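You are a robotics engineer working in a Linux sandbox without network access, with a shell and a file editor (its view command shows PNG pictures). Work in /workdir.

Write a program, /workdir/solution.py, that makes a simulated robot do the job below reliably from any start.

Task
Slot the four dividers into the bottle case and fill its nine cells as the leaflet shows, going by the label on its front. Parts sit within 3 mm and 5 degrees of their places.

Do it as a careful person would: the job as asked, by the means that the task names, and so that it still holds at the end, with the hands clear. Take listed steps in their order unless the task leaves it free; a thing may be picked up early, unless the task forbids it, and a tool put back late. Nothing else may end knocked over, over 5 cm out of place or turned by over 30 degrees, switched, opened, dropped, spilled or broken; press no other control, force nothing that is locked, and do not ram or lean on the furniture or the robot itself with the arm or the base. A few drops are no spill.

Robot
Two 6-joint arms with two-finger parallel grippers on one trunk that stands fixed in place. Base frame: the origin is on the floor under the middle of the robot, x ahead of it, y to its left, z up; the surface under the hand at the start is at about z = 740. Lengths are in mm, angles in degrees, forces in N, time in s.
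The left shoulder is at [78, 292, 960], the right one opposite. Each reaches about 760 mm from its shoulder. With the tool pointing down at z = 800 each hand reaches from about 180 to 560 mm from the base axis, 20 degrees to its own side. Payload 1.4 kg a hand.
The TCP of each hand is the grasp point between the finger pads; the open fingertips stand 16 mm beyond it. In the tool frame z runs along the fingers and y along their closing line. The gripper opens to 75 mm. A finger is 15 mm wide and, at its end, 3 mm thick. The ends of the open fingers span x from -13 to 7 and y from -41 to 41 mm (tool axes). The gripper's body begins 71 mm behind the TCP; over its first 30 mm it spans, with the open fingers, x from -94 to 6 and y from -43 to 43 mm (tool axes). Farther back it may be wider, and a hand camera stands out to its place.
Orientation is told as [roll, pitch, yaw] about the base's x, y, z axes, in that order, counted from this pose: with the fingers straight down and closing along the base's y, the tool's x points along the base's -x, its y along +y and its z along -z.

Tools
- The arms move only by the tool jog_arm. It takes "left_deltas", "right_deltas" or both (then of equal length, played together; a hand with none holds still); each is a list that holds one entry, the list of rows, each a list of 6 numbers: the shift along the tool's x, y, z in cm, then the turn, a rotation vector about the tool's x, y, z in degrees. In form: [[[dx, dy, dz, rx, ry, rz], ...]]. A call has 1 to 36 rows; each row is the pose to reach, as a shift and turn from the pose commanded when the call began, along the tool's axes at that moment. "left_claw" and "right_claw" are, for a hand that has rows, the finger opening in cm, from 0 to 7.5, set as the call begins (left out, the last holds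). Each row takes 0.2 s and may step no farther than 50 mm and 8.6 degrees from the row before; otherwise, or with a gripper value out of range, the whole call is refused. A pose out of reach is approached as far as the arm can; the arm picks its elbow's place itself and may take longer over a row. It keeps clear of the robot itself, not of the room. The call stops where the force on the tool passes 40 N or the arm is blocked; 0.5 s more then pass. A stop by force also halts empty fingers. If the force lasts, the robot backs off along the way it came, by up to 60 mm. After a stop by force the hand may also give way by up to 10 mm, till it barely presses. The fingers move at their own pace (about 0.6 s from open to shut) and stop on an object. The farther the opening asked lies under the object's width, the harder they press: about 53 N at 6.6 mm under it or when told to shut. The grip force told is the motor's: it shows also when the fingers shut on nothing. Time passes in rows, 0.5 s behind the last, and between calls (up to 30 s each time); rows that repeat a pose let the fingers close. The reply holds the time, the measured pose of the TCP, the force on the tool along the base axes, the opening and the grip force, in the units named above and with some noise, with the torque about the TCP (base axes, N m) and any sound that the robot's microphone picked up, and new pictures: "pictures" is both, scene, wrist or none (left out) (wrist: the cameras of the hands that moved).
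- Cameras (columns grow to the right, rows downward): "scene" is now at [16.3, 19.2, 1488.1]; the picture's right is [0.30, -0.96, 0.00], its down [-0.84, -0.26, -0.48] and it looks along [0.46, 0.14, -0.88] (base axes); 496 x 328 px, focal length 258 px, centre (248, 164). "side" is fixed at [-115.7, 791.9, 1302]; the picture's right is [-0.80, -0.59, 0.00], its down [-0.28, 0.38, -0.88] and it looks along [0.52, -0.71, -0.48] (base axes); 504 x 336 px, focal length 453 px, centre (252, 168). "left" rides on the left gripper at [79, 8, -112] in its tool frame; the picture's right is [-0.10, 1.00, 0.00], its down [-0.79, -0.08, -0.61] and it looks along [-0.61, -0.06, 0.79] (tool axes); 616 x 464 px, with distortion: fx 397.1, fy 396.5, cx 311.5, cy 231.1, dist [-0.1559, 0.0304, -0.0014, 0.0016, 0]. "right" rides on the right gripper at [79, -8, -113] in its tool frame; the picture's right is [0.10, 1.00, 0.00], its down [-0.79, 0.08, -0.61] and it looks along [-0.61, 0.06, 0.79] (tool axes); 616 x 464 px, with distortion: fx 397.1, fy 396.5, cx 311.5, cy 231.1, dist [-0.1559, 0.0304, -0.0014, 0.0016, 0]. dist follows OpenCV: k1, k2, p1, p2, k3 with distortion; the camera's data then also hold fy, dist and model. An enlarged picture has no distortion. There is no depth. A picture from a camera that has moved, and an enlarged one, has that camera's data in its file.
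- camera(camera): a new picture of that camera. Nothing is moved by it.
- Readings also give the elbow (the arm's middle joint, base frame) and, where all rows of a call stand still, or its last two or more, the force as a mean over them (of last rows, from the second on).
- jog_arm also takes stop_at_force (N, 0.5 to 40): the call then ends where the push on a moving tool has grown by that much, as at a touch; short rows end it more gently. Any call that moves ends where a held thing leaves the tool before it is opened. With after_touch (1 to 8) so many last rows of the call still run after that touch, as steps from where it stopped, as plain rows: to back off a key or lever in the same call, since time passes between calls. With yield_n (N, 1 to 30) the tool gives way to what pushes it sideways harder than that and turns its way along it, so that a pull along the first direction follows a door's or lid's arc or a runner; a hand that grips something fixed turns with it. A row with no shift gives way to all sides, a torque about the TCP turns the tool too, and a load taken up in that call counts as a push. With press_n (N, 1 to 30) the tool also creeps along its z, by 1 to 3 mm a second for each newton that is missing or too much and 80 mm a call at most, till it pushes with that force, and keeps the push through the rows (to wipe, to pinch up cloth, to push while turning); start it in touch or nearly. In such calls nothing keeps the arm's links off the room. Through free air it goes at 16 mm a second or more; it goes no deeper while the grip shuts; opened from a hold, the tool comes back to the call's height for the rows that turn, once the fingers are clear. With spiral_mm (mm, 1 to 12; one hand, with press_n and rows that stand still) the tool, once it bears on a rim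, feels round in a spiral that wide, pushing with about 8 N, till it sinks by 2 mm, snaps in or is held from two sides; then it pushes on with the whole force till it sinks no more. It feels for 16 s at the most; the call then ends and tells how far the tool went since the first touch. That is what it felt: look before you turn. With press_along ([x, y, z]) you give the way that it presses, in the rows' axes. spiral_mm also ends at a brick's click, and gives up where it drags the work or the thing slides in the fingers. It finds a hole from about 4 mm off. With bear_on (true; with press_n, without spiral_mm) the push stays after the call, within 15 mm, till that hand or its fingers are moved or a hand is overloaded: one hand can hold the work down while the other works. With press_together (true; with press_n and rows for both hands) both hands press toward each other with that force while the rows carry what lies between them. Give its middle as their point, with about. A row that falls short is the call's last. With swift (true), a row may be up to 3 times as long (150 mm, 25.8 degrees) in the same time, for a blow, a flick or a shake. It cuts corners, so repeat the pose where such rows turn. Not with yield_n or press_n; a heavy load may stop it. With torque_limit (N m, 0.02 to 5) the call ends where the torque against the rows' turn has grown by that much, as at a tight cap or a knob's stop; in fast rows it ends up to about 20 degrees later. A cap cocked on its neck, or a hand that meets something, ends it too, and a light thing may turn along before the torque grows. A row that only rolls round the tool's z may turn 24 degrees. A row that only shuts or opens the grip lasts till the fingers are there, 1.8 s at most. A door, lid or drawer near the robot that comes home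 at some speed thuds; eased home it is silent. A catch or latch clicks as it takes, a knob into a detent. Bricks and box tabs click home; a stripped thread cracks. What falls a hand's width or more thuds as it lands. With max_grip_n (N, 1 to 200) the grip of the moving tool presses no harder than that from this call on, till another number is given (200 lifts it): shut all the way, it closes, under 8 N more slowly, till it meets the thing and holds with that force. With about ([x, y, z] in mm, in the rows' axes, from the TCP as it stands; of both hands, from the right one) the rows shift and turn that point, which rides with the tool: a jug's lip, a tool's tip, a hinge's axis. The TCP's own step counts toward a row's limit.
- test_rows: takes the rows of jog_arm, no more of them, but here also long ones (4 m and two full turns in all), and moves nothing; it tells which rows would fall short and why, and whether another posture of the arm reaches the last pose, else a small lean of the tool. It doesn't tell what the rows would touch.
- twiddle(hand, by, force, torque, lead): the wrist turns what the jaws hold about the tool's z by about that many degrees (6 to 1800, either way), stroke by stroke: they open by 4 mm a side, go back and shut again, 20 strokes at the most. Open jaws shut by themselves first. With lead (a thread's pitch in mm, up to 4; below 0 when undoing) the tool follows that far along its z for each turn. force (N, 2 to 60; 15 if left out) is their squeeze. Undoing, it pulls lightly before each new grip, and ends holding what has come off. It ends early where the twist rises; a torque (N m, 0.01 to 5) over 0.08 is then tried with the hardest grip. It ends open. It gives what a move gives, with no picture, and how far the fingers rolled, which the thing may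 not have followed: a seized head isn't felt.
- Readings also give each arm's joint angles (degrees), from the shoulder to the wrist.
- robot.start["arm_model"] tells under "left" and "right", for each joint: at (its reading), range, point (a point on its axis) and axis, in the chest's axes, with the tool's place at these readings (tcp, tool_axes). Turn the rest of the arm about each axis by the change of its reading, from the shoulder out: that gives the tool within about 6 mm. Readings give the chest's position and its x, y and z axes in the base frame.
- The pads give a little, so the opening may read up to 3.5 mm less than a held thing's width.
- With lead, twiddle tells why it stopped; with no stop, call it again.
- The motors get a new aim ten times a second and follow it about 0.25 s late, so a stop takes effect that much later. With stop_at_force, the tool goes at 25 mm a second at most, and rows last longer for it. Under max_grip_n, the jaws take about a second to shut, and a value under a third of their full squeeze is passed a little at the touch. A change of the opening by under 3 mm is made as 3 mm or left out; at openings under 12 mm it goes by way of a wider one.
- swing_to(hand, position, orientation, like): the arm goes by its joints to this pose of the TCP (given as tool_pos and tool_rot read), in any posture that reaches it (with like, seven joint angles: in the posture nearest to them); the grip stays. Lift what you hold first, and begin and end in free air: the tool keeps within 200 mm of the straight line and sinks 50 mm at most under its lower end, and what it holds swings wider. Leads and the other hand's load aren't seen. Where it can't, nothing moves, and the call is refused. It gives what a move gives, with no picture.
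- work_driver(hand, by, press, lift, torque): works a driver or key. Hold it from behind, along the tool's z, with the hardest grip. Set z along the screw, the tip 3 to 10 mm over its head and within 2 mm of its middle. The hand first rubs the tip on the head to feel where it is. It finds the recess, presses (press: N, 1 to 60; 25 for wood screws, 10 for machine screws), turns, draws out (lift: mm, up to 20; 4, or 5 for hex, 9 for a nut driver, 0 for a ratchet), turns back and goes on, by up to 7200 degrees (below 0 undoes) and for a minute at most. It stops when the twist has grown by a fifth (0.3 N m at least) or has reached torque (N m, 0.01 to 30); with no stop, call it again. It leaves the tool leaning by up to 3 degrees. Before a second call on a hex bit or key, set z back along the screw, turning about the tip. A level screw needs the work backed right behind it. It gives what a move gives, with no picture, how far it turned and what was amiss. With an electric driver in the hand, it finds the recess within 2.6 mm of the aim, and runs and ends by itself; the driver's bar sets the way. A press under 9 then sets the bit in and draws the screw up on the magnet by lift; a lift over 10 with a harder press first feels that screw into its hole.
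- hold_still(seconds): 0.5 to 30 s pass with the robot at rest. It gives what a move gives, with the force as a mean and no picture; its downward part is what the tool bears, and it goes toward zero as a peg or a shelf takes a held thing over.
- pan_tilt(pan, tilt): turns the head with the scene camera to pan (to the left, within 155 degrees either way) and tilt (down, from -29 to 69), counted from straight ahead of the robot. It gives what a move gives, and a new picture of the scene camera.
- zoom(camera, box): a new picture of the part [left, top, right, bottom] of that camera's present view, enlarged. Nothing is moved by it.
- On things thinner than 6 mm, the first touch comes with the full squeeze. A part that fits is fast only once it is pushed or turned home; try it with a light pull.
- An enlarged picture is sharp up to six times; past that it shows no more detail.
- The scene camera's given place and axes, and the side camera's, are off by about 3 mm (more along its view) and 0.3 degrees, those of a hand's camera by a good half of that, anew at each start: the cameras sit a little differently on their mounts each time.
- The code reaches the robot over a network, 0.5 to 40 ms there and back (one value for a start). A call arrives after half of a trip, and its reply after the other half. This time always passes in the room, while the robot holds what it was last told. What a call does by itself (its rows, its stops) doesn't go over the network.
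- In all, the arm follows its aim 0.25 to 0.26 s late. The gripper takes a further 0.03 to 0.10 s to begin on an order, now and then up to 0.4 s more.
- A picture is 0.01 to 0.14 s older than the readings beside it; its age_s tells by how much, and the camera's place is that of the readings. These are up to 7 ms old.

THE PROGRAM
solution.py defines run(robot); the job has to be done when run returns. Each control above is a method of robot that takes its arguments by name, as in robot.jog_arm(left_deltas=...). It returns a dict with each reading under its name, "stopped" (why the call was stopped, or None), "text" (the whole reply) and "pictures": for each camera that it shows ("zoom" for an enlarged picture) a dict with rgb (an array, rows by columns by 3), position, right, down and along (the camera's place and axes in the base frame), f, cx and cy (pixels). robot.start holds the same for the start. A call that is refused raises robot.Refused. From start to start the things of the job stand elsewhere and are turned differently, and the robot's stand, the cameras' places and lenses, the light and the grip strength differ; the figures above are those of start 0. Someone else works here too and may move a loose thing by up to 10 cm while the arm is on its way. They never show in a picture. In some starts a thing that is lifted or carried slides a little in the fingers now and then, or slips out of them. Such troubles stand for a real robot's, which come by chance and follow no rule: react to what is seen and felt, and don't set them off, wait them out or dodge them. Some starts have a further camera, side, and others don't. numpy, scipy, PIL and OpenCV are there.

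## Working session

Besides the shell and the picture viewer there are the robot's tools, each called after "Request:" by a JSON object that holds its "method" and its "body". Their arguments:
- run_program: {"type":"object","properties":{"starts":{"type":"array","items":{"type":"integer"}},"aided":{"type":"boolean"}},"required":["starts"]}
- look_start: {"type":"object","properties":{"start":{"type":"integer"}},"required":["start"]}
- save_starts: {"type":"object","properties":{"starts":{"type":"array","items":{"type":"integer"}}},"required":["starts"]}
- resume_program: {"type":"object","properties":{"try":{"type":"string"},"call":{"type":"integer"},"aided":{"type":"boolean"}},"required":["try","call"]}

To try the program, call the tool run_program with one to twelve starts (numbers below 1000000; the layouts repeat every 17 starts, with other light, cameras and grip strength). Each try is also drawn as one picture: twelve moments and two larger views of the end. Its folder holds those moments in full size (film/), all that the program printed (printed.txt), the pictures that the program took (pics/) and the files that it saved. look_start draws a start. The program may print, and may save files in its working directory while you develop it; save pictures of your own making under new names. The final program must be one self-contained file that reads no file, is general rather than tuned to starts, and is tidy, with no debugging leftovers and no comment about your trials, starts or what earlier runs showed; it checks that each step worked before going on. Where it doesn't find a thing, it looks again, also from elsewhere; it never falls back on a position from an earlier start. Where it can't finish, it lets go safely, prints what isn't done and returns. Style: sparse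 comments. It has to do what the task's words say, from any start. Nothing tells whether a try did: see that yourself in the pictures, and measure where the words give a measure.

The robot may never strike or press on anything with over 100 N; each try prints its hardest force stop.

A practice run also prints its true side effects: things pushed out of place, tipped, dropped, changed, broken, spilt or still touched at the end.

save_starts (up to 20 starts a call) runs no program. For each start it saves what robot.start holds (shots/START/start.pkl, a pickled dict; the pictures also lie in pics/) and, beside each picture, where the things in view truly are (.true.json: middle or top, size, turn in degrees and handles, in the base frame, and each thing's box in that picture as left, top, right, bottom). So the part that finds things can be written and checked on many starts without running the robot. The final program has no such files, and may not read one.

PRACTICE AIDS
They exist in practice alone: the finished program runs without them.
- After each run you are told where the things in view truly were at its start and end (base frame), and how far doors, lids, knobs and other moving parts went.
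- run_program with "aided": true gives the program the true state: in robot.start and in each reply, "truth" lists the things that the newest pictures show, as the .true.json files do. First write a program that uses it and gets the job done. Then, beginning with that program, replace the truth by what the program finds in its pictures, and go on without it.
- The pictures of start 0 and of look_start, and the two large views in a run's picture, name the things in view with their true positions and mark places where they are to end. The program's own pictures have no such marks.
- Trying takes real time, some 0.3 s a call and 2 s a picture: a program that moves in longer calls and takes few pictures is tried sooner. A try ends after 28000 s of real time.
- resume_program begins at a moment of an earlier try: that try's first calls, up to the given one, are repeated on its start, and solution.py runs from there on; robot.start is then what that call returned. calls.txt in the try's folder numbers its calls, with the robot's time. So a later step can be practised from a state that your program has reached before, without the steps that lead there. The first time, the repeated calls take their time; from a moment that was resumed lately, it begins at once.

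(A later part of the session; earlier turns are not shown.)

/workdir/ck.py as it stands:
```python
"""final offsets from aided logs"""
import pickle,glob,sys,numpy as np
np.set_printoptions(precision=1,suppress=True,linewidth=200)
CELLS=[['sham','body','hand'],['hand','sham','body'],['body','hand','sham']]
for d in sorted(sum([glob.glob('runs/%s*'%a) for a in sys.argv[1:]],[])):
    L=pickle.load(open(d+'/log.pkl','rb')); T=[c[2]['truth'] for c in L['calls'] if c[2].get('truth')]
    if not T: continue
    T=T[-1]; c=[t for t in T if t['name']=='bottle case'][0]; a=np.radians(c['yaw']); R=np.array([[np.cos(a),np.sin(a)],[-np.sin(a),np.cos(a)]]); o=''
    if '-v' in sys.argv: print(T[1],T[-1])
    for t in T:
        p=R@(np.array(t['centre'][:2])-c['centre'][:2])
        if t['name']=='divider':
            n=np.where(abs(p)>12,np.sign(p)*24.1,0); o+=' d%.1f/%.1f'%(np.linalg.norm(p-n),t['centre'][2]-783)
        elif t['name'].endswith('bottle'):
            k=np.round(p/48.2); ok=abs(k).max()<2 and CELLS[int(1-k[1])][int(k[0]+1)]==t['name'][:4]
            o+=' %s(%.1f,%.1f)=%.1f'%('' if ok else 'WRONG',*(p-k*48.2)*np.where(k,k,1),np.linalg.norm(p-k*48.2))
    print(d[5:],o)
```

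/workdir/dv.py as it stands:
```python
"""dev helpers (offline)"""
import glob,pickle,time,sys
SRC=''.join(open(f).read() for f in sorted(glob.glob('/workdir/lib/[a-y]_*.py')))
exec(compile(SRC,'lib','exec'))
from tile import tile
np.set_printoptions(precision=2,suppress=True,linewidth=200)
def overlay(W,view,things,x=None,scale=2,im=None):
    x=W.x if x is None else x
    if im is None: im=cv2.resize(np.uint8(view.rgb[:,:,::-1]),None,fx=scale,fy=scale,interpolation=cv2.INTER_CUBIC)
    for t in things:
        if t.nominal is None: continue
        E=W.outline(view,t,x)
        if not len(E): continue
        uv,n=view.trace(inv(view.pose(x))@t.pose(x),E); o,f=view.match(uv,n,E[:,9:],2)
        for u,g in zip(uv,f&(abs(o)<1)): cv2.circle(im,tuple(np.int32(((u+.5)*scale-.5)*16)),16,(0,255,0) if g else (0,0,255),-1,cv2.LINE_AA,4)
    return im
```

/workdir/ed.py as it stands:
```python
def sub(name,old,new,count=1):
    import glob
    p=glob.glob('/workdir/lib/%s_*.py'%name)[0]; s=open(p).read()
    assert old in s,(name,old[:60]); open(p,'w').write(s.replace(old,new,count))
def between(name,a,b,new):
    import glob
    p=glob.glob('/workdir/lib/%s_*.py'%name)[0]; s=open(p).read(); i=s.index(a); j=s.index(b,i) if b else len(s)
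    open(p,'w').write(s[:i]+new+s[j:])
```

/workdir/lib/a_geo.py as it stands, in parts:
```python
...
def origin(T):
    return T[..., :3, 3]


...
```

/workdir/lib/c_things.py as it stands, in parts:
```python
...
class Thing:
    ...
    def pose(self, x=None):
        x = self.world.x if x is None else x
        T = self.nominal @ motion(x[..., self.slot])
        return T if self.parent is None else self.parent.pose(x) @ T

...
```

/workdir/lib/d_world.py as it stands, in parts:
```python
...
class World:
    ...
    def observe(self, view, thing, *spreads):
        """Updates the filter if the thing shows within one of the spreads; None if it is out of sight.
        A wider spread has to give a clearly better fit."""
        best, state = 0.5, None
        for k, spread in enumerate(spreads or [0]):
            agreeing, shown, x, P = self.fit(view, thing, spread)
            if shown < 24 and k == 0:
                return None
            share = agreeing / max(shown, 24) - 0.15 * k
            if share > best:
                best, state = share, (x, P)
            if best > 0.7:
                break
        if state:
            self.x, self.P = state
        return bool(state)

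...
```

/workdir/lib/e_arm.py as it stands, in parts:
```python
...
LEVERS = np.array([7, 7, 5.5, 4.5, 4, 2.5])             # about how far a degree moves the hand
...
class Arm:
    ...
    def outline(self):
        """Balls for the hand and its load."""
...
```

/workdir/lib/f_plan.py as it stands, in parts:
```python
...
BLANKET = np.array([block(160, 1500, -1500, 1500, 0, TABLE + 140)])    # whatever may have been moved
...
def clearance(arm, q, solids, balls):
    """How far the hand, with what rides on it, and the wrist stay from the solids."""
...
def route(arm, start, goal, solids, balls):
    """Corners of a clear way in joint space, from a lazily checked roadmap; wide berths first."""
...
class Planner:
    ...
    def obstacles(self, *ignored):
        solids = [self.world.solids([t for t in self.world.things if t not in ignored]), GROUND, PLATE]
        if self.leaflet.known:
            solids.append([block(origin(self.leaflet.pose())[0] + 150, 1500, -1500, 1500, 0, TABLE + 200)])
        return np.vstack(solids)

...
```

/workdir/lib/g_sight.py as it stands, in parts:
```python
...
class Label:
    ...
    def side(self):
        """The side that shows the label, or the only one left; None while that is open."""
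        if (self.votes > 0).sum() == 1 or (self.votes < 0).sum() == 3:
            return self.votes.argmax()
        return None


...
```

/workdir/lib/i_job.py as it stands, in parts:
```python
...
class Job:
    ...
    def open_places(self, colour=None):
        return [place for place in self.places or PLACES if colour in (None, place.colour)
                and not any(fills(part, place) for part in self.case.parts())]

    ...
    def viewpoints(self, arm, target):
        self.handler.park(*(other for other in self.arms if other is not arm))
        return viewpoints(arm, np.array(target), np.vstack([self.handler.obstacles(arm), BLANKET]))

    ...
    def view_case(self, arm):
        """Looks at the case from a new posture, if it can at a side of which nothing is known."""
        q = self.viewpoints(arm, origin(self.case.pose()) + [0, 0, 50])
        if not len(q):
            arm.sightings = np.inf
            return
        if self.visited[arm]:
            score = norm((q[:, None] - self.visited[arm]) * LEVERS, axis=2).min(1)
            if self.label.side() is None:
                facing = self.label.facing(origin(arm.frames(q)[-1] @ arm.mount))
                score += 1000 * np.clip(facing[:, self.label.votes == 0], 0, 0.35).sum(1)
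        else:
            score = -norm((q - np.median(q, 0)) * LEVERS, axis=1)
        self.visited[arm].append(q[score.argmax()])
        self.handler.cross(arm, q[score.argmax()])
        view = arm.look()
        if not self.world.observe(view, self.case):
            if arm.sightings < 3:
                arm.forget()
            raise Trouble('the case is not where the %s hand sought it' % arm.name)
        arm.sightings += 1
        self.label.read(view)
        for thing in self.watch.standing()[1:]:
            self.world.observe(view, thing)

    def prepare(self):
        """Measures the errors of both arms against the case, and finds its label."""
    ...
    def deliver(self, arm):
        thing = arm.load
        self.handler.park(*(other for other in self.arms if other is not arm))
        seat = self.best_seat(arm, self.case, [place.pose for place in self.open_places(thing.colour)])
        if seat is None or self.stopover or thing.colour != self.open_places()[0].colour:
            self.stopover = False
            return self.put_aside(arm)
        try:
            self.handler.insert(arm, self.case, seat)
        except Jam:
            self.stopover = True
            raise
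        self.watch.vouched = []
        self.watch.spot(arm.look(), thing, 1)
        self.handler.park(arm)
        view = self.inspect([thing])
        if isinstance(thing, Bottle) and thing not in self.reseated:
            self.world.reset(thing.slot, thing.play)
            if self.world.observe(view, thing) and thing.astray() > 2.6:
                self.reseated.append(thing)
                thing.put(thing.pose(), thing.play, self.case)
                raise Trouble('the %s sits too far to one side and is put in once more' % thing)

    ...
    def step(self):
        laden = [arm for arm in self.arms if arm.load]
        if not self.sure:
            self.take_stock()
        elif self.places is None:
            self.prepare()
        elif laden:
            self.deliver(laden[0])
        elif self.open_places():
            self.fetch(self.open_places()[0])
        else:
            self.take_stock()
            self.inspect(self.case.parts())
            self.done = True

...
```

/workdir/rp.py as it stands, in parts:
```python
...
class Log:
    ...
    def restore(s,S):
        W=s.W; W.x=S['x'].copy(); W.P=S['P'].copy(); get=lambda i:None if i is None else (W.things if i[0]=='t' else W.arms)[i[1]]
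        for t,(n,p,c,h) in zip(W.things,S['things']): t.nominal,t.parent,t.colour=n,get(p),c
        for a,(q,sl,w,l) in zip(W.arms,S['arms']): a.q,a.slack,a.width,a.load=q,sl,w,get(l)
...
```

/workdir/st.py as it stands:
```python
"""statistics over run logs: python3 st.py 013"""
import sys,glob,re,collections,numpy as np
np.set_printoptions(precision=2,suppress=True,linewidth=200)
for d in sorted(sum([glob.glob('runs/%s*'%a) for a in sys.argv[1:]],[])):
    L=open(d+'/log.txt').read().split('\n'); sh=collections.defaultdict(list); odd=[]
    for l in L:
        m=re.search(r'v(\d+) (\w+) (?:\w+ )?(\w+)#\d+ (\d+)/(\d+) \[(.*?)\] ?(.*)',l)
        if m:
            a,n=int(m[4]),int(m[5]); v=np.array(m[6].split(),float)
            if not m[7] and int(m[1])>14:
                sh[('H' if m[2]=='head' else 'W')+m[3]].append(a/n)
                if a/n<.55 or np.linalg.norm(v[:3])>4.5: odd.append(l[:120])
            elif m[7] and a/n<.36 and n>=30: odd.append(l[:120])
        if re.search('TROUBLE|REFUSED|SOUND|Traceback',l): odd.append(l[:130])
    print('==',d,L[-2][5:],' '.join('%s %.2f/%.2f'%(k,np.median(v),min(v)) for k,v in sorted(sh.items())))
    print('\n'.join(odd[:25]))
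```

```bash
cd /workdir && cat runs/017_start51/log.txt | cut -c1-220 | head -150
```

```text
   1    1.2 TAKE_STOCK 
   6    8.2   v0 head leaflet#2 73/80 [0.84 3.27 2.18 0.06 0.1  0.05] 
   6    8.2   v0 head case#0 221/247 [15.52  3.82 -5.16  0.22 -0.14 -0.56] 
   6    8.2   v0 head rack#1 275/302 [ 9.62  0.08 -0.53  0.05 -0.16  1.49] 
   6    8.2   v0 head green bottle#7 83/86 [-1.52  1.07 -0.07  0.    0.02 -0.01] 
   6    8.2   v0 head green bottle#8 81/86 [ 8.9   0.65  0.31 -0.04  0.01  0.09] 
   6    8.2   v0 head green bottle#9 78/86 [-0.4  -1.42  0.07  0.01  0.03 -0.01] 
   6    8.2   v0 head orange bottle#10 83/86 [-2.03  1.62  0.21 -0.02  0.03 -0.02] 
   6    8.2   v0 head orange bottle#11 82/85 [-13.14   1.87  -0.29   0.03   0.03  -0.05] 
   6    8.2   v0 head orange bottle#12 74/86 [-0.13 -0.26  0.08 -0.    0.02 -0.  ] 
   6    8.2   v0 head purple bottle#13 82/86 [-11.94  -3.2   -0.11   0.01   0.02  -0.03] 
   6    8.2   v0 head purple bottle#14 80/86 [ 8.84 -6.13  0.1  -0.01  0.01  0.09] 
   6    8.2   v0 head purple bottle#15 78/86 [ 8.9  -3.83  0.02 -0.   -0.    0.05] 
   7    8.2   v1 head rack#1 284/302 [ 0.43 -0.27  0.66  0.03 -0.05  0.08] 
   7    8.2   -> [('case', [429.0, 218.0, 740.0]), ('rack', [393.0, 450.0, 740.0]), ('green bottle', [610.0, -111.0, 740.0]), ('green bottle', [417.0, -26.0, 740.0]), ('green bottle', [309.0, -16.0, 740.0]), ('orange bot
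   7    8.2 PREPARE 
   8    8.2   v2 head case#0 244/247 [ 0.42 -0.   -0.6   0.03 -0.02 -0.06] 
  10   22.9   v3 right case#0 214/228 [-11.51   3.4   -6.72   1.07   2.1    2.53] 
  12   26.0   v4 right case#0 162/208 [ 3.5   0.12  2.28  0.13  0.26 -0.15] 
  14   30.5   v5 right case#0 163/204 [ 0.22 -1.5  -1.16 -0.29 -0.   -0.07] 
  16   33.7   v6 right case#0 170/204 [ 1.73  1.15 -0.9   0.01 -0.04 -0.04] 
  18   36.6   v7 right case#0 165/199 [-0.05  0.01 -0.49 -0.04  0.02 -0.02] 
  21   45.3   v8 left case#0 195/197 [ 1.75  0.44 -5.87  2.11  0.52 -2.11] 
  23   48.5   v9 left case#0 187/212 [ 1.02  3.74 -4.86  0.37  0.63  0.23] 
  23   48.5   TROUBLE no clear way for the left arm
  23   48.5 TAKE_STOCK 
  25   57.0   -> [('case', [430.0, 218.0, 740.0]), ('rack', [394.0, 450.0, 740.0]), ('green bottle', [611.0, -111.0, 740.0]), ('green bottle', [417.0, -27.0, 740.0]), ('green bottle', [309.0, -16.0, 740.0]), ('orange bot
  25   57.0 PREPARE 
  26   57.0   v11 head case#0 246/247 [ 0.02 -0.01 -0.13  0.01 -0.01  0.01] 
  28   62.0   v12 left case#0 200/231 [-1.49 -1.06  0.33 -0.03  0.11  0.  ] 
  30   68.0   v13 left case#0 192/203 [ 0.31 -2.02 -0.4  -0.1  -0.03 -0.04] 
  32   74.8   v14 left case#0 194/197 [-1.05  0.8   0.62 -0.14  0.21  0.03] 
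  32   74.8   -> (array([-5.,  0., -3., -8.]), [('left', array([-0.59,  0.84, -0.33, -0.48, -2.1 ,  0.98]), array([-8.21,  6.36, -0.04, -0.  , -1.12,  0.28])), ('right', array([ 0.26,  0.97,  0.34, -1.59,  2.31,  2.23]),
  32   74.8 TAKE left brown divider#3 tilt 0 at [320. 462. 746.]
  36   86.2   v16 left rack#1 207/241 [ 2.21 -1.68  1.06  0.11 -0.02  0.06] 
  36   86.2   v16 left brown divider#3 45/46 [ 0.61 -0.34 -0.08 -0.18  0.   -0.01] 
  38   88.8   v17 left rack#1 239/259 [-0.34  0.34 -0.66 -0.12 -0.12 -0.04] 
  38   88.8   v17 left brown divider#3 85/85 [-0.35  0.11  0.11  0.03 -0.    0.02] 
  39   90.7   line left miss [0.   0.64 0.3 ] F [0.3, -0.9, 2.2] w 26.3 
  40   92.8   line left miss [-0.01 -0.14  0.3 ] F [0.6, -1.0, 3.5] w 26.3 
  42   96.6   line left miss [-0.9  -0.68 -2.34] F [-0.1, 0.7, -2.9] w 2.2 
  42   96.6   -> width 2.2
  42   96.6 SHOVE case [429.54 217.82 739.98] -> [405.19 262.07 739.98]
  42   96.6 INSERT left brown divider case seat [-24.1   0.    4. ] tilt 0
  45  105.4   v18 head case#0 23/191 [ 3.5   3.57  0.01  0.    0.   -0.2 ] (check)
  45  105.4   TROUBLE the case has been moved
  45  105.4 TAKE_STOCK 
  48  112.3   v19 head case#0 40/246 [ 4.9   4.11  0.02  0.    0.   -0.41] (check)
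  48  112.3   v19 head case#0 226/247 [13.14  0.15 -0.02  0.    0.    1.52] 
  48  112.3   -> [('case', [428.0, 218.0, 740.0]), ('rack', [391.0, 450.0, 740.0]), ('green bottle', [610.0, -111.0, 740.0]), ('green bottle', [416.0, -27.0, 740.0]), ('green bottle', [308.0, -17.0, 740.0]), ('orange bot
  48  112.3 PREPARE 
  49  112.3   v20 head case#0 246/247 [ 0.43  0.04  0.01 -0.   -0.01 -0.06] 
  51  118.8   v21 right case#0 191/208 [-0.17  0.77  0.37  0.11  0.02 -0.04] 
  54  129.2   v22 right case#0 187/206 [ 0.39 -0.1   0.07 -0.02 -0.06  0.04] 
  54  129.2   TROUBLE the label is not to be seen
  54  129.2 TAKE_STOCK 
  56  134.7   -> [('case', [428.0, 218.0, 740.0]), ('rack', [392.0, 451.0, 740.0]), ('green bottle', [610.0, -111.0, 740.0]), ('green bottle', [416.0, -27.0, 740.0]), ('green bottle', [308.0, -17.0, 740.0]), ('orange bot
  56  134.7 PREPARE 
  57  134.7   v24 head case#0 247/247 [ 0.06 -0.03 -0.03 -0.   -0.01 -0.  ] 
  59  140.0   v25 right case#0 210/229 [-1.15  0.22 -1.23 -0.07  0.12  0.03] 
  62  149.7   v26 right case#0 186/216 [ 0.08 -0.66 -0.98 -0.04  0.08 -0.07] 
  62  149.7   TROUBLE the label is not to be seen
  62  149.7 TAKE_STOCK 
  64  154.6   -> [('case', [428.0, 218.0, 740.0]), ('rack', [392.0, 451.0, 740.0]), ('green bottle', [610.0, -111.0, 740.0]), ('green bottle', [416.0, -27.0, 740.0]), ('green bottle', [308.0, -17.0, 740.0]), ('orange bot
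  64  154.6 PREPARE 
  65  154.6   v28 head case#0 246/247 [ 0.03 -0.04 -0.03 -0.   -0.    0.  ] 
  67  159.9   v29 right case#0 196/203 [-0.11 -0.51 -0.22 -0.05 -0.02 -0.  ] 
  70  169.6   v30 right case#0 200/224 [ 0.13 -0.   -0.22 -0.01  0.   -0.01] 
  70  169.6   TROUBLE the label is not to be seen
  70  169.6 TAKE_STOCK 
  72  174.5   -> [('case', [428.0, 218.0, 740.0]), ('rack', [392.0, 451.0, 740.0]), ('green bottle', [610.0, -111.0, 740.0]), ('green bottle', [416.0, -27.0, 740.0]), ('green bottle', [308.0, -17.0, 740.0]), ('orange bot
  72  174.5 PREPARE 
  73  174.5   v32 head case#0 246/247 [ 0.04 -0.02 -0.02 -0.   -0.    0.  ] 
  75  179.5   v33 right case#0 210/227 [ 0.01  0.16 -0.25  0.    0.01 -0.01] 
  78  189.0   v34 right case#0 196/220 [-0.3   0.63 -0.19  0.01  0.    0.06] 
  78  189.0   TROUBLE the label is not to be seen
  78  189.0 TAKE_STOCK 
  80  193.9   -> [('case', [428.0, 218.0, 740.0]), ('rack', [392.0, 451.0, 740.0]), ('green bottle', [610.0, -111.0, 740.0]), ('green bottle', [416.0, -27.0, 740.0]), ('green bottle', [308.0, -17.0, 740.0]), ('orange bot
  80  193.9 PREPARE 
  81  193.9   v36 head case#0 246/247 [ 0.02 -0.02 -0.02 -0.   -0.    0.  ] 
  83  199.1   v37 right case#0 221/237 [ 0.08  0.36  0.02  0.02 -0.01 -0.  ] 
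  86  209.2   v38 right case#0 176/195 [ 0.12 -0.04  0.16  0.01 -0.03  0.01] 
  86  209.2   TROUBLE the label is not to be seen
  86  209.2 INSERT left brown divider rack seat [  0. -75.   6.] tilt 0
  91  218.8   v40 left rack#1 168/189 [ 2.24 -1.49  0.06 -0.01  0.04  0.07] 
  91  218.8   v40 left brown divider#3 29/34 [-1.8  -0.19  0.2   0.06  0.22 -0.06] 
  93  223.6   line left miss [0.59 1.06 1.34] F [-0.4, 1.1, 2.8] w 2.2 offset [-1.13  0.53 41.34]
  94  223.6   v41 left rack#1 161/177 [-1.93  1.21  0.01 -0.   -0.05 -0.12] 
  94  223.6   v41 left brown divider#3 27/35 [-0.17 -0.06 -0.62 -0.04 -0.02  0.02] 
  95  223.6   v42 head rack#1 178/189 [-0.28  0.37  0.02  0.   -0.   -0.03] 
  95  223.6   v42 head brown divider#3 36/37 [ 0.13 -0.    0.02 -0.01 -0.1  -0.  ] 
  96  225.5   line left miss [ 0.42 -0.14  0.14] F [0.2, 0.3, 3.0] w 2.2 offset [ 0.14  0.56 35.13]
  97  227.2   line left miss [-0.47 -0.38 -0.05] F [0.6, 0.3, 2.1] w 2.2 offset [ 0.47 -0.35 28.95]
  98  229.4   line left miss [-0.26 -0.33 -0.01] F [-0.1, -0.5, 3.3] w 2.2 offset [ 0.31 -0.11 10.  ]
  99  231.1   line left miss [-1.23 -0.88  1.92] F [-0.7, -0.6, 5.5] w 2.2 offset [ 1.07 -0.99 -0.08]
 103  239.7  filled 0 calls 103 pics 43 real 321 cpu 32
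```

View /workdir/runs/017_start51/film.png

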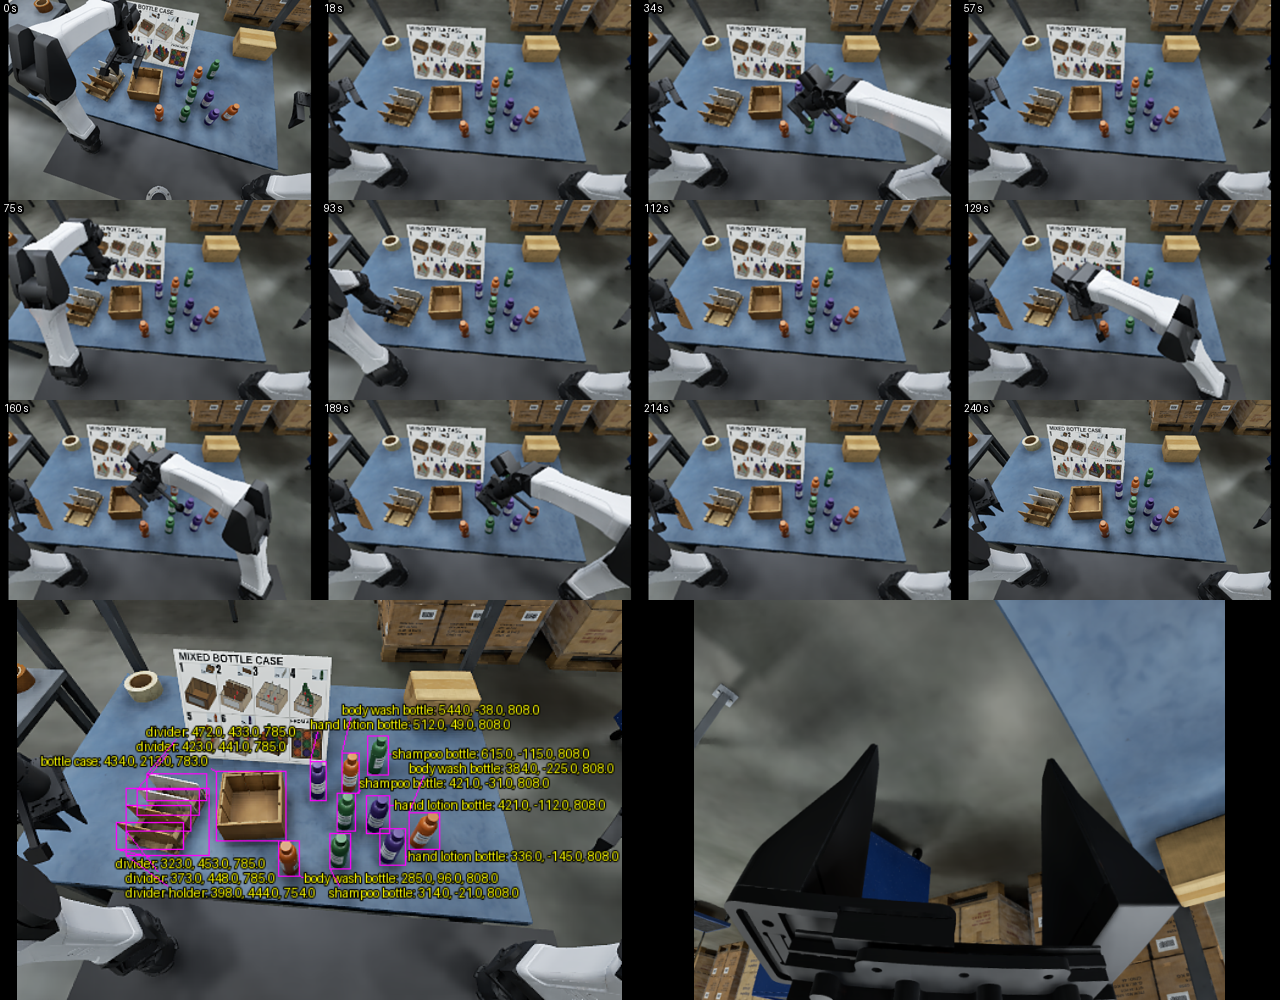

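```bash
cd /workdir && export OMP_NUM_THREADS=1 && cat rp.py && python3 st.py 017 | cut -c1-200 && python3 ck.py 017
```

```text
"""replay helpers: python3 rp.py RUN v1 v2 ... -> pics/a.png"""
from dv import *
import types
class Log:
    def __init__(s,run):
        s.L=pickle.load(open(run if run.endswith('.pkl') else glob.glob(f'/workdir/runs/{run}*/log.pkl')[0],'rb')); s.snaps=s.L['snaps']
        s.job=Job(types.SimpleNamespace(start=s.L['start'],pan_tilt=lambda **k:[c[2] for c in s.L['calls'] if c[0]=='pan_tilt'][0])); s.W=s.job.world
    def restore(s,S):
        W=s.W; W.x=S['x'].copy(); W.P=S['P'].copy(); get=lambda i:None if i is None else (W.things if i[0]=='t' else W.arms)[i[1]]
        for t,(n,p,c,h) in zip(W.things,S['things']): t.nominal,t.parent,t.colour=n,get(p),c
        for a,(q,sl,w,l) in zip(W.arms,S['arms']): a.q,a.slack,a.width,a.load=q,sl,w,get(l)
    def picture(s,i): return list(s.L['calls'][s.snaps[i]['call']-1][2]['pictures'].values())[0]
    def truth(s,i): return s.L['calls'][s.snaps[i]['call']-1][2].get('truth')
    def view(s,i):
        S=s.snaps[i]; s.restore(S); h=s.job.watch.head
        if S['who']=='head': h.nominal=S['head']; pose=h.pose
        else: pose=[a for a in s.W.arms if a.name==S['who']][0].camera
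        v=View(s.picture(i),pose); v.who=S['who']; return v
    def draw(s,i,scale=1.5,arms=False):
        v=s.view(i); S=s.snaps[i]; W=s.W
        for k,caller,a,n,x,nom,sp in S['fits']:
            if caller=='observe' and n>=24 and a>.5*n: W.x=x; W.things[k].nominal=nom
        if v.who=='head': scale*=616/496
        im=overlay(W,v,[t for t in W.things if t.known and not (isinstance(t.parent,Rack))],scale=scale)
        if arms:
            P=grid(np.arange(0,v.size[0],3),np.arange(0,v.size[1],3)); C=v.pose(W.x)
            pts=apply(C,np.c_[(P-v.centre)/v.focal,np.ones(len(P))]*(900 if v.who=='head' else 300))
            h=hidden(np.vstack([grown(a.solids(),2) for a in W.arms]),pts,origin(C))
            for u in P[h]: cv2.circle(im,tuple(np.int32((u+.5)*scale)),0,(255,255,0),-1)
        cv2.putText(im,'v%d'%i,(5,22),0,.7,(0,255,255),2); return im
if __name__=='__main__':
    a=[x for x in sys.argv[2:] if x[0]!='-']; G=Log(sys.argv[1]); sc=1.5 if len(a)<=4 else 1
    tile([G.draw(int(i),sc,'-a' in sys.argv) for i in a],cols=2 if len(a)<=4 else 3)
== runs/017_start48  881.1 END done filled 13 calls 511 pics 153 real 1034 cpu 58 Hbottle 0.94/0.83 Hcase 0.99/0.84 Hdivider 0.93/0.88 Hrack 0.91/0.91 Wbottle 0.86/0.14 Wcase 0.96/0.22 Wdivider 0.96/0
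  60  117.8   v21 left case#0 38/171 [  2.07 -13.02   0.17  -0.03  -0.04   2.7 ] 
  60  117.8   v21 left case#0 172/179 [  8.6  -19.64   0.26  -0.02  -0.06   8.56] 
  60  117.8   v21 left brown divider#3 17/35 [-0.3   0.46  2.02 -0.08 -0.41  0.29] 
  79  147.1   v27 left rack#1 16/136 [  1.92 -15.46  -0.26  -0.09  -0.02   2.84] 
  79  147.1   v27 left rack#1 85/149 [  3.07 -17.23   0.1    0.01   0.01  15.03] 
  79  147.1   TROUBLE the rack is not where it was
  81  150.3   v28 head rack#1 38/234 [-3.03 -3.49  0.02 -0.   -0.   -0.59] (check)
  81  150.3   v28 head rack#1 215/236 [ 9.77 -0.93 -0.09  0.   -0.01  0.81] 
  97  179.8   v34 left brown divider#4 17/34 [-0.71 -0.02  0.16 -0.02  0.23  0.05] 
 153  282.1   v50 head case#0 21/179 [ 4.96  0.15  0.01 -0.   -0.    4.5 ] (check)
 153  282.1   TROUBLE the case has been moved
 155  289.3   v51 head case#0 33/210 [ 8.02  0.35 -0.01  0.    0.   -2.97] (check)
 210  382.3   v67 right green bottle#9 11/77 [-10.23  -4.05  -0.34  -0.04   0.1   -0.15] 
 210  382.3   v67 right green bottle#9 64/74 [-13.95 -13.74   0.5   -0.23  -0.07  -0.03] 
 253  454.9   v77 head case#0 23/172 [-0.96 -1.26 -0.    0.    0.   -2.56] (check)
 253  454.9   TROUBLE the case has been moved
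 255  459.7   v78 head case#0 27/193 [-1.29 -0.67 -0.    0.    0.   -2.94] (check)
 255  459.7   v78 head case#0 166/193 [ 2.47 12.65 -0.03 -0.    0.    1.11] 
 348  616.9   v104 head orange bottle#10 8/86 [ 4.04  5.32 -0.    0.   -0.    0.1 ] (check)
 348  616.9   TROUBLE the orange bottle has been moved
 351  622.3   v105 head orange bottle#10 8/86 [ 4.07  5.36 -0.    0.   -0.    0.1 ] (check)
 351  622.3   v105 head orange bottle#10 72/76 [-12.36   4.35  -0.02   0.     0.    -0.06] 
 355  628.1   v107 left orange bottle#12 54/65 [-6.33  4.26 -0.35  1.59  2.1  -0.03] 
 410  717.9   TROUBLE the purple bottle has left the hand
 413  721.7   v123 head purple bottle#14 75/86 [ 6.44 -9.03  0.01 -0.    0.    0.04] 
== runs/017_start49  887.9 END done filled 13 calls 522 pics 160 real 1058 cpu 58 Hbottle 0.91/0.74 Hcase 0.99/0.77 Hdivider 0.96/0.78 Wbottle 0.88/0.76 Wcase 0.97/0.77 Wdivider 0.93/0.44 Wrack 0.94/0
  44   86.6   v16 head case#0 22/243 [ 1.99 -0.1   0.    0.   -0.   -0.06] (check)
  44   86.6   TROUBLE the case has been moved
  47   93.5   v17 head case#0 19/243 [ 2.48  0.3   0.    0.   -0.    0.33] (check)
  47   93.5   v17 head case#0 194/247 [-11.53  -0.27  -0.07   0.     0.01  -1.56] 
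  57  121.1   v22 left brown divider#3 19/35 [ 0.51 -0.28  0.73 -0.11  0.16  0.25] 
  76  152.2   v28 left rack#1 84/134 [-14.    10.05   0.22   0.08   0.02  -0.28] 
  76  152.2   v28 left rack#1 136/139 [-14.4  -39.94   0.17   0.07  -0.02  -0.35] 
  87  170.1   v31 left brown divider#4 15/34 [ 0.53 -0.06  0.62  0.09  0.1  -0.02] 
 148  271.7   v48 head case#0 25/208 [ 6.09 -0.04  0.01  0.   -0.   -0.69] (check)
 148  271.7   TROUBLE the case has been moved
 150  278.0   v49 head case#0 38/212 [ 3.36 -1.8  -0.    0.   -0.    2.56] (check)
 150  278.0   v49 head case#0 162/210 [ 1.52 13.17 -0.05  0.    0.   -2.57] 
 201  364.0   v65 right green bottle#8 7/75 [-3.93  1.47 -0.49 -0.    0.08 -0.03] (check)
 201  364.0   TROUBLE the green bottle has been moved
 203  368.0   v66 head green bottle#8 3/86 [-0.82  0.72 -0.01  0.    0.   -0.  ] (check)
 203  368.0   v66 head green bottle#8 82/86 [11.09 -6.29  0.05 -0.   -0.    0.03] 
 280  495.2   v87 head case#0 27/141 [ 1.08  6.12  0.    0.    0.   -0.45] (check)
 280  495.2   TROUBLE the case has been moved
 283  501.0   v88 head case#0 54/189 [ 0.92 11.2  -0.01  0.    0.   -1.97] (check)
 334  583.9   v103 head orange bottle#12 8/68 [ 0.77  6.59 -0.    0.    0.    0.08] (check)
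 334  583.9   TROUBLE the orange bottle has been moved
 336  587.0   v104 head orange bottle#12 9/78 [ 1.09  6.5  -0.    0.    0.    0.08] (check)
 336  587.0   v104 head orange bottle#12 67/74 [-16.53   5.33  -0.03   0.     0.    -0.04] 
 467  799.6   v141 head case#0 20/151 [-2.62  8.05 -0.    0.01  0.    7.07] (check)
 467  799.6   TROUBLE the case has been moved
== runs/017_start50  834.5 END done filled 13 calls 480 pics 145 real 983 cpu 63 Hbottle 0.93/0.86 Hcase 0.99/0.80 Hdivider 0.93/0.92 Hrack 0.97/0.97 Wbottle 0.92/0.81 Wcase 1.00/0.28 Wdivider 0.96/0.
  46   99.8   v17 left case#0 37/131 [-1.54  9.19 -0.13  0.04  0.03  2.2 ] 
  46   99.8   v17 left case#0 137/145 [-50.11   7.02  -0.41  -0.     0.07   2.36] 
  64  130.1   v22 head rack#1 40/223 [-6.05 -7.01  0.02 -0.    0.    5.64] (check)
  64  130.1   TROUBLE the rack has been moved
  66  133.2   v23 head rack#1 43/234 [ 1.3  -3.75 -0.01 -0.   -0.   -2.34] (check)
  66  133.2   v23 head rack#1 214/220 [14.35 -1.51 -0.08  0.   -0.01  4.18] 
 137  257.3   v45 head case#0 34/193 [ 2.06  2.48  0.01  0.   -0.   -2.17] (check)
 137  257.3   TROUBLE the case has been moved
 140  262.3   v46 head case#0 37/206 [ 1.36  1.36 -0.01  0.    0.   -2.7 ] (check)
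 172  317.0   v55 head green bottle#7 18/83 [-0.54 -6.06  0.03 -0.    0.   -0.04] (check)
 172  317.0   TROUBLE the green bottle has been moved
 175  322.0   v56 head green bottle#7 15/83 [-0.23 -4.83  0.03 -0.    0.   -0.03] (check)
 175  322.0   v56 head green bottle#7 82/86 [11.24 -2.47  0.04 -0.    0.    0.06] 
 237  425.1   v73 head case#0 55/201 [-2.7  -5.62 -0.   -0.    0.   -0.37] (check)
 237  425.1   TROUBLE the case has been moved
 239  429.3   v74 head case#0 52/201 [-2.52 -5.53 -0.   -0.    0.   -0.39] (check)
 239  429.3   v74 head case#0 164/204 [ 0.88 10.15 -0.02 -0.    0.   -0.39] 
 312  553.4   v95 left orange bottle#10 6/60 [-0.05 -4.87  0.02 -0.01 -0.01 -0.07] (check)
 312  553.4   TROUBLE the orange bottle has been moved
 314  559.2   v96 head orange bottle#10 9/78 [-0.54  3.41 -0.   -0.    0.    0.03] (check)
 432  759.6   v130 left case#0 27/31 [ 0.91  4.82  0.03  0.01 -0.01 -7.59] 
 436  764.1   v132 head case#0 151/152 [-17.06  -0.21  -0.03   0.    -0.    -0.37] 
== runs/017_start51  239.7  filled 0 calls 103 pics 43 real 321 cpu 32 Hcase 1.00/0.91 Hdivider 0.97/0.97 Hrack 0.94/0.94 Wcase 0.91/0.86 Wdivider 0.92/0.77 Wrack 0.90/0.86
  23   48.5   TROUBLE no clear way for the left arm
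  45  105.4   v18 head case#0 23/191 [ 3.5   3.57  0.01  0.    0.   -0.2 ] (check)
  45  105.4   TROUBLE the case has been moved
  48  112.3   v19 head case#0 40/246 [ 4.9   4.11  0.02  0.    0.   -0.41] (check)
  48  112.3   v19 head case#0 226/247 [13.14  0.15 -0.02  0.    0.    1.52] 
  54  129.2   TROUBLE the label is not to be seen
  62  149.7   TROUBLE the label is not to be seen
  70  169.6   TROUBLE the label is not to be seen
  78  189.0   TROUBLE the label is not to be seen
  86  209.2   TROUBLE the label is not to be seen
017_start48  d0.3/0.0 d0.8/0.0 d0.3/0.0 d0.3/0.0 (-0.5,1.6)=1.7 (-0.5,-1.0)=1.1 (0.1,-0.8)=0.8 (0.3,-1.6)=1.6 (-0.4,-1.3)=1.4 (-0.6,1.4)=1.6 (-1.4,0.4)=1.4 (0.6,0.6)=0.9 (0.6,-0.8)=1.0
017_start49  d0.3/0.0 d0.3/0.0 d0.3/0.0 d0.3/0.0 (0.4,-1.9)=1.9 (0.6,-1.6)=1.7 (1.4,-0.2)=1.5 (-1.5,1.3)=2.0 (-2.4,0.2)=2.4 (0.2,0.8)=0.8 (0.3,1.3)=1.3 (-0.8,0.2)=0.8 (-0.7,1.9)=2.0
017_start50  d0.9/0.0 d0.4/0.0 d0.4/0.0 d0.9/0.0 (0.1,-2.1)=2.2 (-0.2,-0.4)=0.4 (-0.7,0.5)=0.8 (0.5,2.2)=2.2 (0.6,0.0)=0.6 (0.0,1.3)=1.3 (0.7,0.1)=0.7 (0.3,-0.3)=0.4 (0.8,-0.6)=1.0
017_start51  d234.9/2.0 d217.1/2.0 d203.2/2.0 d193.6/2.0 WRONG(-2.6,57.7)=19.3 WRONG(88.9,20.4)=23.2 WRONG(24.3,6.8)=4.2 WRONG(-5.9,-1.4)=1.8 WRONG(-121.6,9.9)=20.0 WRONG(-63.2,28.1)=15.7 WRONG(-78.2,6.2)=20.5 WRONG(114.3,-44.8)=32.0 WRONG(88.2,-33.0)=16.7
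```

```bash
cd /workdir && cat t7.py | head -80
```

```text
from dv import *
import types
D=pickle.load(open('survey.pkl','rb'))
def build(i,seed):
    S=pickle.load(open(f'shots/{i}/start.pkl','rb')); W=World(); robot=types.SimpleNamespace(start=S)
    A=[Arm(robot,W,h) for h in('left','right')]; rg=np.random.default_rng(seed)
    for a in A:
        p0=origin(a.pose()); W.x[a.offsets]=rg.normal(size=6)*[.4,.4,.4,3.5,1.5,1.5]*(seed>0); W.x[a.base][:3]=p0-origin(a.pose())
        a.q=a.solve(shift(240,480*a.side,990)@aim(40*a.side,15))
    T=D[i]['truth']; g=lambda n:[t for t in T if t['name']==n][0]
    at=lambda t,yaw:shift(*t['centre'][:2],740)@turn(Z,yaw)
    c=W.add(Case); c.put(at(g('bottle case'),g('bottle case')['yaw']),0)
    r=W.add(Rack); y=wrap(g('divider')['yaw']+90,180)-90; r.put(at(g('divider holder'),y),0)
    dv=[]
    for s,col in zip(r.slots,['brown']*2+['white']*2): dv.append(W.add(Divider,col)); dv[-1].put(r.pose()@s,0,r)
    L=W.add(Leaflet); hd=W.allot(); W.reset(hd,covariance([3,3,5,.35,.35,.35])); p=D[i]['views'][1]; P0=W.P.copy(); x0=W.x.copy()
    W.find(W.view(p,lambda x,C=camera_pose(p):C@motion(x[...,hd])),L); LP=L.pose(); W.x[:]=x0; L.put(LP,0)
    B=[]
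    for t in T:
        col={'sham':'green','body':'orange','hand':'purple'}.get(t['name'][:4])
        if col:
            B.append(W.add(Bottle,col)); B[-1].put(at(t,0) if t['centre'][2]>790 else shift(*t['centre'])@turn(Z,12)@turn(Y,90)@shift(0,0,-68),0)
    P=Planner(W,c,r,L); P.mark_table()
    return W,A,P,c,r,dv,B
def tilt(G): return round(np.degrees(np.arccos(np.clip(-G[2,2],-1,1))))
if __name__=='__main__':
  for arg in sys.argv[1:]:
    i,seed=map(int,arg.split(':')); W,A,P,c,r,dv,B=build(i,seed); t0=time.time(); o='%s j4 %+.0f %+.0f:'%(arg,W.x[A[0].offsets][3],W.x[A[1].offsets][3])
    todo=list(PLACES)
    def drag(th,eff,gain):
        global o
        d=P.drag(th,eff,gain)
        if d: o+=' DRAG-%s%s(%.0f>%.0f)'%(th,origin(d[2]-th.pose())[:2].round(),eff(th.pose()),eff(d[2])); th.dragged+=origin(d[2]-th.pose()); th.put(d[2],0)
        return d
    drag(c,lambda T:P.case_effort(todo,T),12)
    for n in range(40):
        if not todo: break
        pl=[p for p in todo if p.colour==todo[0].colour]; th=[t for t in dv+B if t.colour==pl[0].colour and t.parent is not c]
        if pl[0].kind is Divider and P.choose(th,pl).cost>20: drag(r,lambda T:P.rack_effort(todo,T),5)
        if not r.parts(): drag(r,lambda T:0,1)
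        k=P.choose(th,pl)
        if k.cost>40 and drag(c,lambda T:P.case_effort(todo,T),10): continue
        if k.cost==np.inf:
            bl=P.blockers(th,[b for b in B if b.parent is None and b not in th]); o+=' BLOCKED%s'%[str(b) for b in bl]
            break
        if k.place is None:
            cs,ps=P.stopover(k.arm,k.thing,pl,k.grip[None]); k.thing.put(ps[0],0); o+=' %s%s%d>'%(k.thing.colour[0],k.arm.name[0].upper(),tilt(k.grip))
        else:
            k.thing.put(c.pose()@k.place.pose,0,c); todo=[p for p in todo if p is not k.place]; o+=' %s%s%d(%.0f)'%(k.thing.colour[0],k.arm.name[0].upper(),tilt(k.grip),k.cost)
    print(o,'%.0fs'%(time.time()-t0),'DONE' if not todo else 'FAIL',flush=True)
```

```bash
cd /workdir && export OMP_NUM_THREADS=1 && cat > t25.py <<'EOF'
from rp import *
G=Log('017_start51'); W=G.W; j=G.job
S=G.snaps[9]; G.restore(S); W.x=S['fits'][-1][4].copy()
arm=j.arms[0]; q0=arm.q.copy()
Q=viewpoints(arm,origin(j.case.pose())+[0,0,50],np.vstack([j.handler.obstacles(arm),BLANKET]))
vis=np.array([G.snaps[8]['arms'][0][0],q0])
score=norm((Q[:,None]-vis)*LEVERS,axis=2).min(1)
print(len(Q),q0)
solids=np.vstack([j.handler.obstacles(arm),BLANKET])
for k in np.argsort(-score)[:8]:
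    t=time.time(); r=[route(arm,q0,Q[k],solids,arm.outline()) for _ in range(4)]
    print(Q[k].round(),[None if x is None else len(x) for x in r],clearance(arm,np.linspace(q0,Q[k],12),solids,arm.outline()).round(),round(time.time()-t,1))
EOF
python3 t25.py
```

```text
76 [-35.31 -30.98 132.5   67.56  64.68 -66.94]
[ 66. -21. 126.  71. 121.  81.] [None, 2, 2, 2] [ 35.  31.  27.   1. -27. -47. -39. -13.  19.  41.  44.  57.] 16.0
[ 67.  -6. 115.  74. 121.  93.] [3, 2, 2, 2] [ 35.  35.  28.   1. -23. -29.  -7.  27.  60.  58.  60.  37.] 10.3
[ 66.   7. 102.  79. 121. 103.] [2, 2, 2, 2] [ 35.  38.  29.   2. -14.  -5.  24.  67.  66.  63.  62.  58.] 2.7
[ 48. -17. 113.  76. 110.  62.] [2, 2, 2, 2] [ 35.  33.  37.  16.  -8. -27. -34. -22.   4.  29.  60.  68.] 14.1
[ 52.  -7. 104.  79. 111.  77.] [2, 2, 2, 2] [ 35.  36.  35.  12. -11. -22. -12.  12.  46.  79.  92.  84.] 8.2
[ -37.   11.   97.   79.   63. -103.] [1, 1, 1, 1] [35. 46. 58. 71. 77. 79. 79. 78. 76. 73. 69. 65.] 0.1
[ 44.  21.  83.  80. 111. 100.] [2, 2, 2, 2] [35. 44. 40. 19. 13. 28. 61. 89. 82. 75. 68. 63.] 0.7
[ 30. -18. 124.  58. 104.  34.] [2, 2, 2, 2] [ 35.  35.  42.  36.  21.   3.  -8. -16. -14.   0.  18.  43.] 6.7
```

```bash
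cd /workdir && export OMP_NUM_THREADS=1 && cat > e31.py <<'EOF'
from ed import *
sub('i','''        elif self.places is None:
            self.prepare()
        elif laden:
            self.deliver(laden[0])
''','''        elif laden:
            self.deliver(laden[0])
        elif self.places is None:
            self.prepare()
''')
sub('i','''        if seat is None or self.stopover or thing.colour != self.open_places()[0].colour:
''','''        if seat is None or self.places is None or self.stopover or thing.colour != self.open_places()[0].colour:
''')
sub('i','''        if self.label.side() is None:
            self.label.votes[:] = 0
            raise Trouble''','''        if self.label.side() is None:
            if self.label.votes.all():
                self.label.votes[:] = 0
            raise Trouble''')
sub('d','if best > 0.7:','if best > 0.8:')
EOF
python3 e31.py && grep -n "sightings" lib/*.py && grep -n "too far" -B14 -A22 runs/017_start49/log.txt | cut -c1-170 | head -90
```

```text
lib/e_arm.py:89:        self.sightings = 0
lib/i_job.py:70:            arm.sightings = np.inf
lib/i_job.py:83:            if arm.sightings < 3:
lib/i_job.py:86:        arm.sightings += 1
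lib/i_job.py:97:            while arm.sightings < 5:
```

```bash
cd /workdir && export OMP_NUM_THREADS=1 && grep -n "^.\{12\}TAKE \|^.\{12\}INSERT\|^.\{12\}SET_DOWN\|^.\{12\}SLIDE\|SHOVE" runs/017_start49/log.txt | cut -c1-150; sed -n '/^ 24[0-9] /,/^ 27[0-9] /p' runs/017_start49/log.txt | cut -c1-170 | head -70
```

```text
29:  31   63.1 TAKE left brown divider#3 tilt 10 at [409. 216. 746.]
38:  41   82.5 SHOVE case [437.09  11.25 739.99] -> [469.22 -41.4  739.99]
39:  41   82.5 INSERT left brown divider rack seat [  0. -75.   6.] tilt 10
51:  54  117.1 INSERT left brown divider case seat [ 0.  24.1  4. ] tilt 10
68:  73  147.1 SHOVE rack [482.39 233.99 740.01] -> [525.16 230.09 740.01]
69:  73  147.1 TAKE left brown divider#4 tilt 15 at [501. 224. 746.]
80:  82  163.0 INSERT left brown divider case seat [  0.  -24.1   4. ] tilt 15
100: 106  200.9 TAKE left white divider#5 tilt 5 at [508. 240. 746.]
109: 115  216.5 INSERT left white divider case seat [-24.1   0.    4. ] tilt 5
126: 136  250.6 TAKE left white divider#6 tilt 20 at [556. 252. 746.]
135: 145  266.3 SHOVE case [437.41  12.14 740.02] -> [390.54 -30.44 740.02]
136: 145  266.3 INSERT left white divider case seat [24.1  0.   4. ] tilt 20
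143: 150  278.0 INSERT left white divider case seat [24.1  0.   4. ] tilt 20
161: 170  315.9 SHOVE green bottle [ 671.5  -334.69  740.  ] -> [ 590.81 -329.78  740.  ]
162: 170  315.9 TAKE right green bottle#7 tilt 15 at [ 340. -251.  740.]
168: 178  329.6 INSERT right green bottle case seat [ 48.2 -48.2   4. ] tilt 15
186: 198  360.2 TAKE right green bottle#9 tilt 20 at [ 424. -176.  740.]
194: 203  368.0 TAKE right green bottle#9 tilt 15 at [ 423. -175.  740.]
200: 210  380.5 INSERT right green bottle case seat [0. 0. 4.] tilt 15
224: 236  419.6 TAKE left green bottle#9 tilt 15 at [438.  15. 744.]
231: 244  436.7 INSERT left green bottle case seat [-48.2  48.2   4. ] tilt 15
252: 268  473.3 TAKE right green bottle#8 tilt 35 at [ 670. -334.  740.]
259: 277  487.1 SHOVE case [435.85  13.22 740.  ] -> [387.79  16.12 740.  ]
260: 277  487.1 INSERT right green bottle case seat [0. 0. 4.] tilt 36
267: 283  501.0 INSERT right green bottle case seat [0. 0. 4.] tilt 36
283: 303  535.2 TAKE right orange bottle#11 tilt 10 at [ 348. -144.  740.]
289: 310  547.5 INSERT right orange bottle case seat [-48.2 -48.2   4. ] tilt 10
310: 332  580.5 SHOVE orange bottle [ 582.99 -238.46  739.99] -> [ 568.38 -266.64  739.99]
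311: 332  580.5 TAKE right orange bottle#10 tilt 25 at [ 444. -259.  740.]
318: 336  587.0 TAKE right orange bottle#10 tilt 20 at [ 445. -259.  740.]
324: 343  599.0 INSERT right orange bottle case seat [48.2  0.   4. ] tilt 20
341: 365  635.3 TAKE right orange bottle#12 tilt 25 at [ 584. -239.  740.]
348: 374  648.9 INSERT right orange bottle case seat [ 0.  48.2  4. ] tilt 25
368: 398  688.0 TAKE right purple bottle#13 tilt 15 at [ 398. -340.  740.]
374: 405  699.1 INSERT right purple bottle case seat [  0.  -48.2   4. ] tilt 15
395: 429  735.4 TAKE right purple bottle#13 tilt 20 at [423. -32. 744.]
402: 436  750.2 INSERT right purple bottle case seat [-48.2   0.    4. ] tilt 20
417: 456  780.2 TAKE right purple bottle#15 tilt 15 at [ 496. -191.  740.]
423: 463  792.2 SHOVE case [436.62  12.8  740.02] -> [342.12  23.92 740.02]
424: 463  792.2 INSERT right purple bottle case seat [  0.  -48.2   4. ] tilt 15
431: 469  804.7 INSERT right purple bottle case seat [  0.  -48.2   4. ] tilt 15
450: 488  836.7 TAKE right purple bottle#14 tilt 30 at [ 597. -166.  740.]
457: 497  850.4 INSERT right purple bottle case seat [48.2 48.2  4. ] tilt 30
 240  426.7   v77 left case#0 88/89 [ 0.13  0.34  0.16 -0.01 -0.04  0.14] 
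 240  426.7   v77 left green bottle#9 42/54 [ 0.07  0.77  0.21  0.11 -0.05  0.01] 
 241  429.1   line left miss [ 0.06  1.49 -0.89] F [-1.1, 1.3, 2.1] w 44.1 
 242  431.2   line left miss [1.46 0.12 1.14] F [1.0, 1.1, 1.8] w 44.1 
 244  436.7   line left miss [ 0.44 -1.13 -1.97] F [-10.9, 8.1, -7.5] w 24.0 
 244  436.7   -> width 24.0
 244  436.7 INSERT left green bottle case seat [-48.2  48.2   4. ] tilt 15
 248  442.2   v79 left case#0 131/132 [-0.12  0.25 -0.96  0.02  0.13 -0.21] 
 248  442.2   v79 left green bottle#9 57/64 [-1.86 -0.4   0.86 -0.09  0.8   0.01] 
 250  446.7   line left miss [ 0.3   1.29 -0.51] F [9.0, -5.1, 2.1] w 24.0 offset [ 1.42  1.64 95.49]
 251  446.7   v80 left case#0 119/120 [ 0.13 -0.18  0.34 -0.02 -0.07  0.  ] 
 251  446.7   v80 left green bottle#9 52/63 [ 0.14  0.93 -0.21  0.46 -0.05 -0.  ] 
 252  446.7   v81 head case#0 158/158 [-0.21 -0.19 -0.05  0.    0.    0.01] 
 252  446.7   v81 head green bottle#9 55/63 [-0.08 -1.52 -1.17  0.1   0.13 -0.  ] 
 253  448.8   line left miss [ 0.26 -0.21 -0.5 ] F [9.1, -6.0, 1.0] w 24.0 offset [ 0.51 -0.51 88.  ]
 254  450.3   line left miss [-2.15  0.07  0.33] F [5.2, -3.9, -0.1] w 24.0 offset [-1.71  1.41 82.84]
 255  451.8   line left miss [-0.6  -0.88  0.44] F [-7.6, 4.5, -6.1] w 24.0 offset [-1.27 -0.86 82.95]
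 256  453.3   line left miss [-0.56 -0.64 -0.92] F [-7.8, 5.1, -5.7] w 24.0 offset [-1.11 -0.02 81.57]
 257  455.2   line left miss [ 0.08 -0.54  0.53] F [7.4, -6.2, 0.4] w 24.0 offset [-0.26 -0.56 66.53]
 258  457.2   line left miss [-0.1  -0.06  1.14] F [-0.9, -0.1, 1.2] w 24.0 offset [-0.03 -0.62 38.65]
 259  459.1   line left miss [ 0.74 -0.1   0.69] F [0.1, -0.8, 1.4] w 24.0 offset [ 1.02 -1.35  9.71]
 260  460.6   line left miss [ 0.88 -0.46  1.72] F [-0.1, -0.3, 1.8] w 24.0 offset [ 0.73 -1.26  6.73]
 261  462.1   line left miss [ 0.33 -0.49 -0.47] F [0.4, -1.7, 1.7] w 24.0 offset [ 0.15 -0.94  4.54]
 262  463.9   line left miss [-0.46 -0.79  1.71] F [0.4, -0.5, 3.7] w 24.0 offset [-0.83 -0.93 -0.27]
 265  467.7 v82 left case#0 142/144 [ 0.34 -0.    0.03 -0.04 -0.04  0.13] 
 265  467.7 v82 left green bottle#9 50/55 [ 1.14 -0.08  0.18  0.15  0.11 -0.  ] 
 268  473.3 v83 head case#0 180/181 [-0.22 -0.12 -0.01  0.01 -0.01 -0.09] 
 268  473.3 TAKE right green bottle#8 tilt 35 at [ 670. -334.  740.]
 271  477.3   v85 right green bottle#8 58/60 [ 0.89 -0.74  1.04 -0.08 -0.16  0.02] 
```

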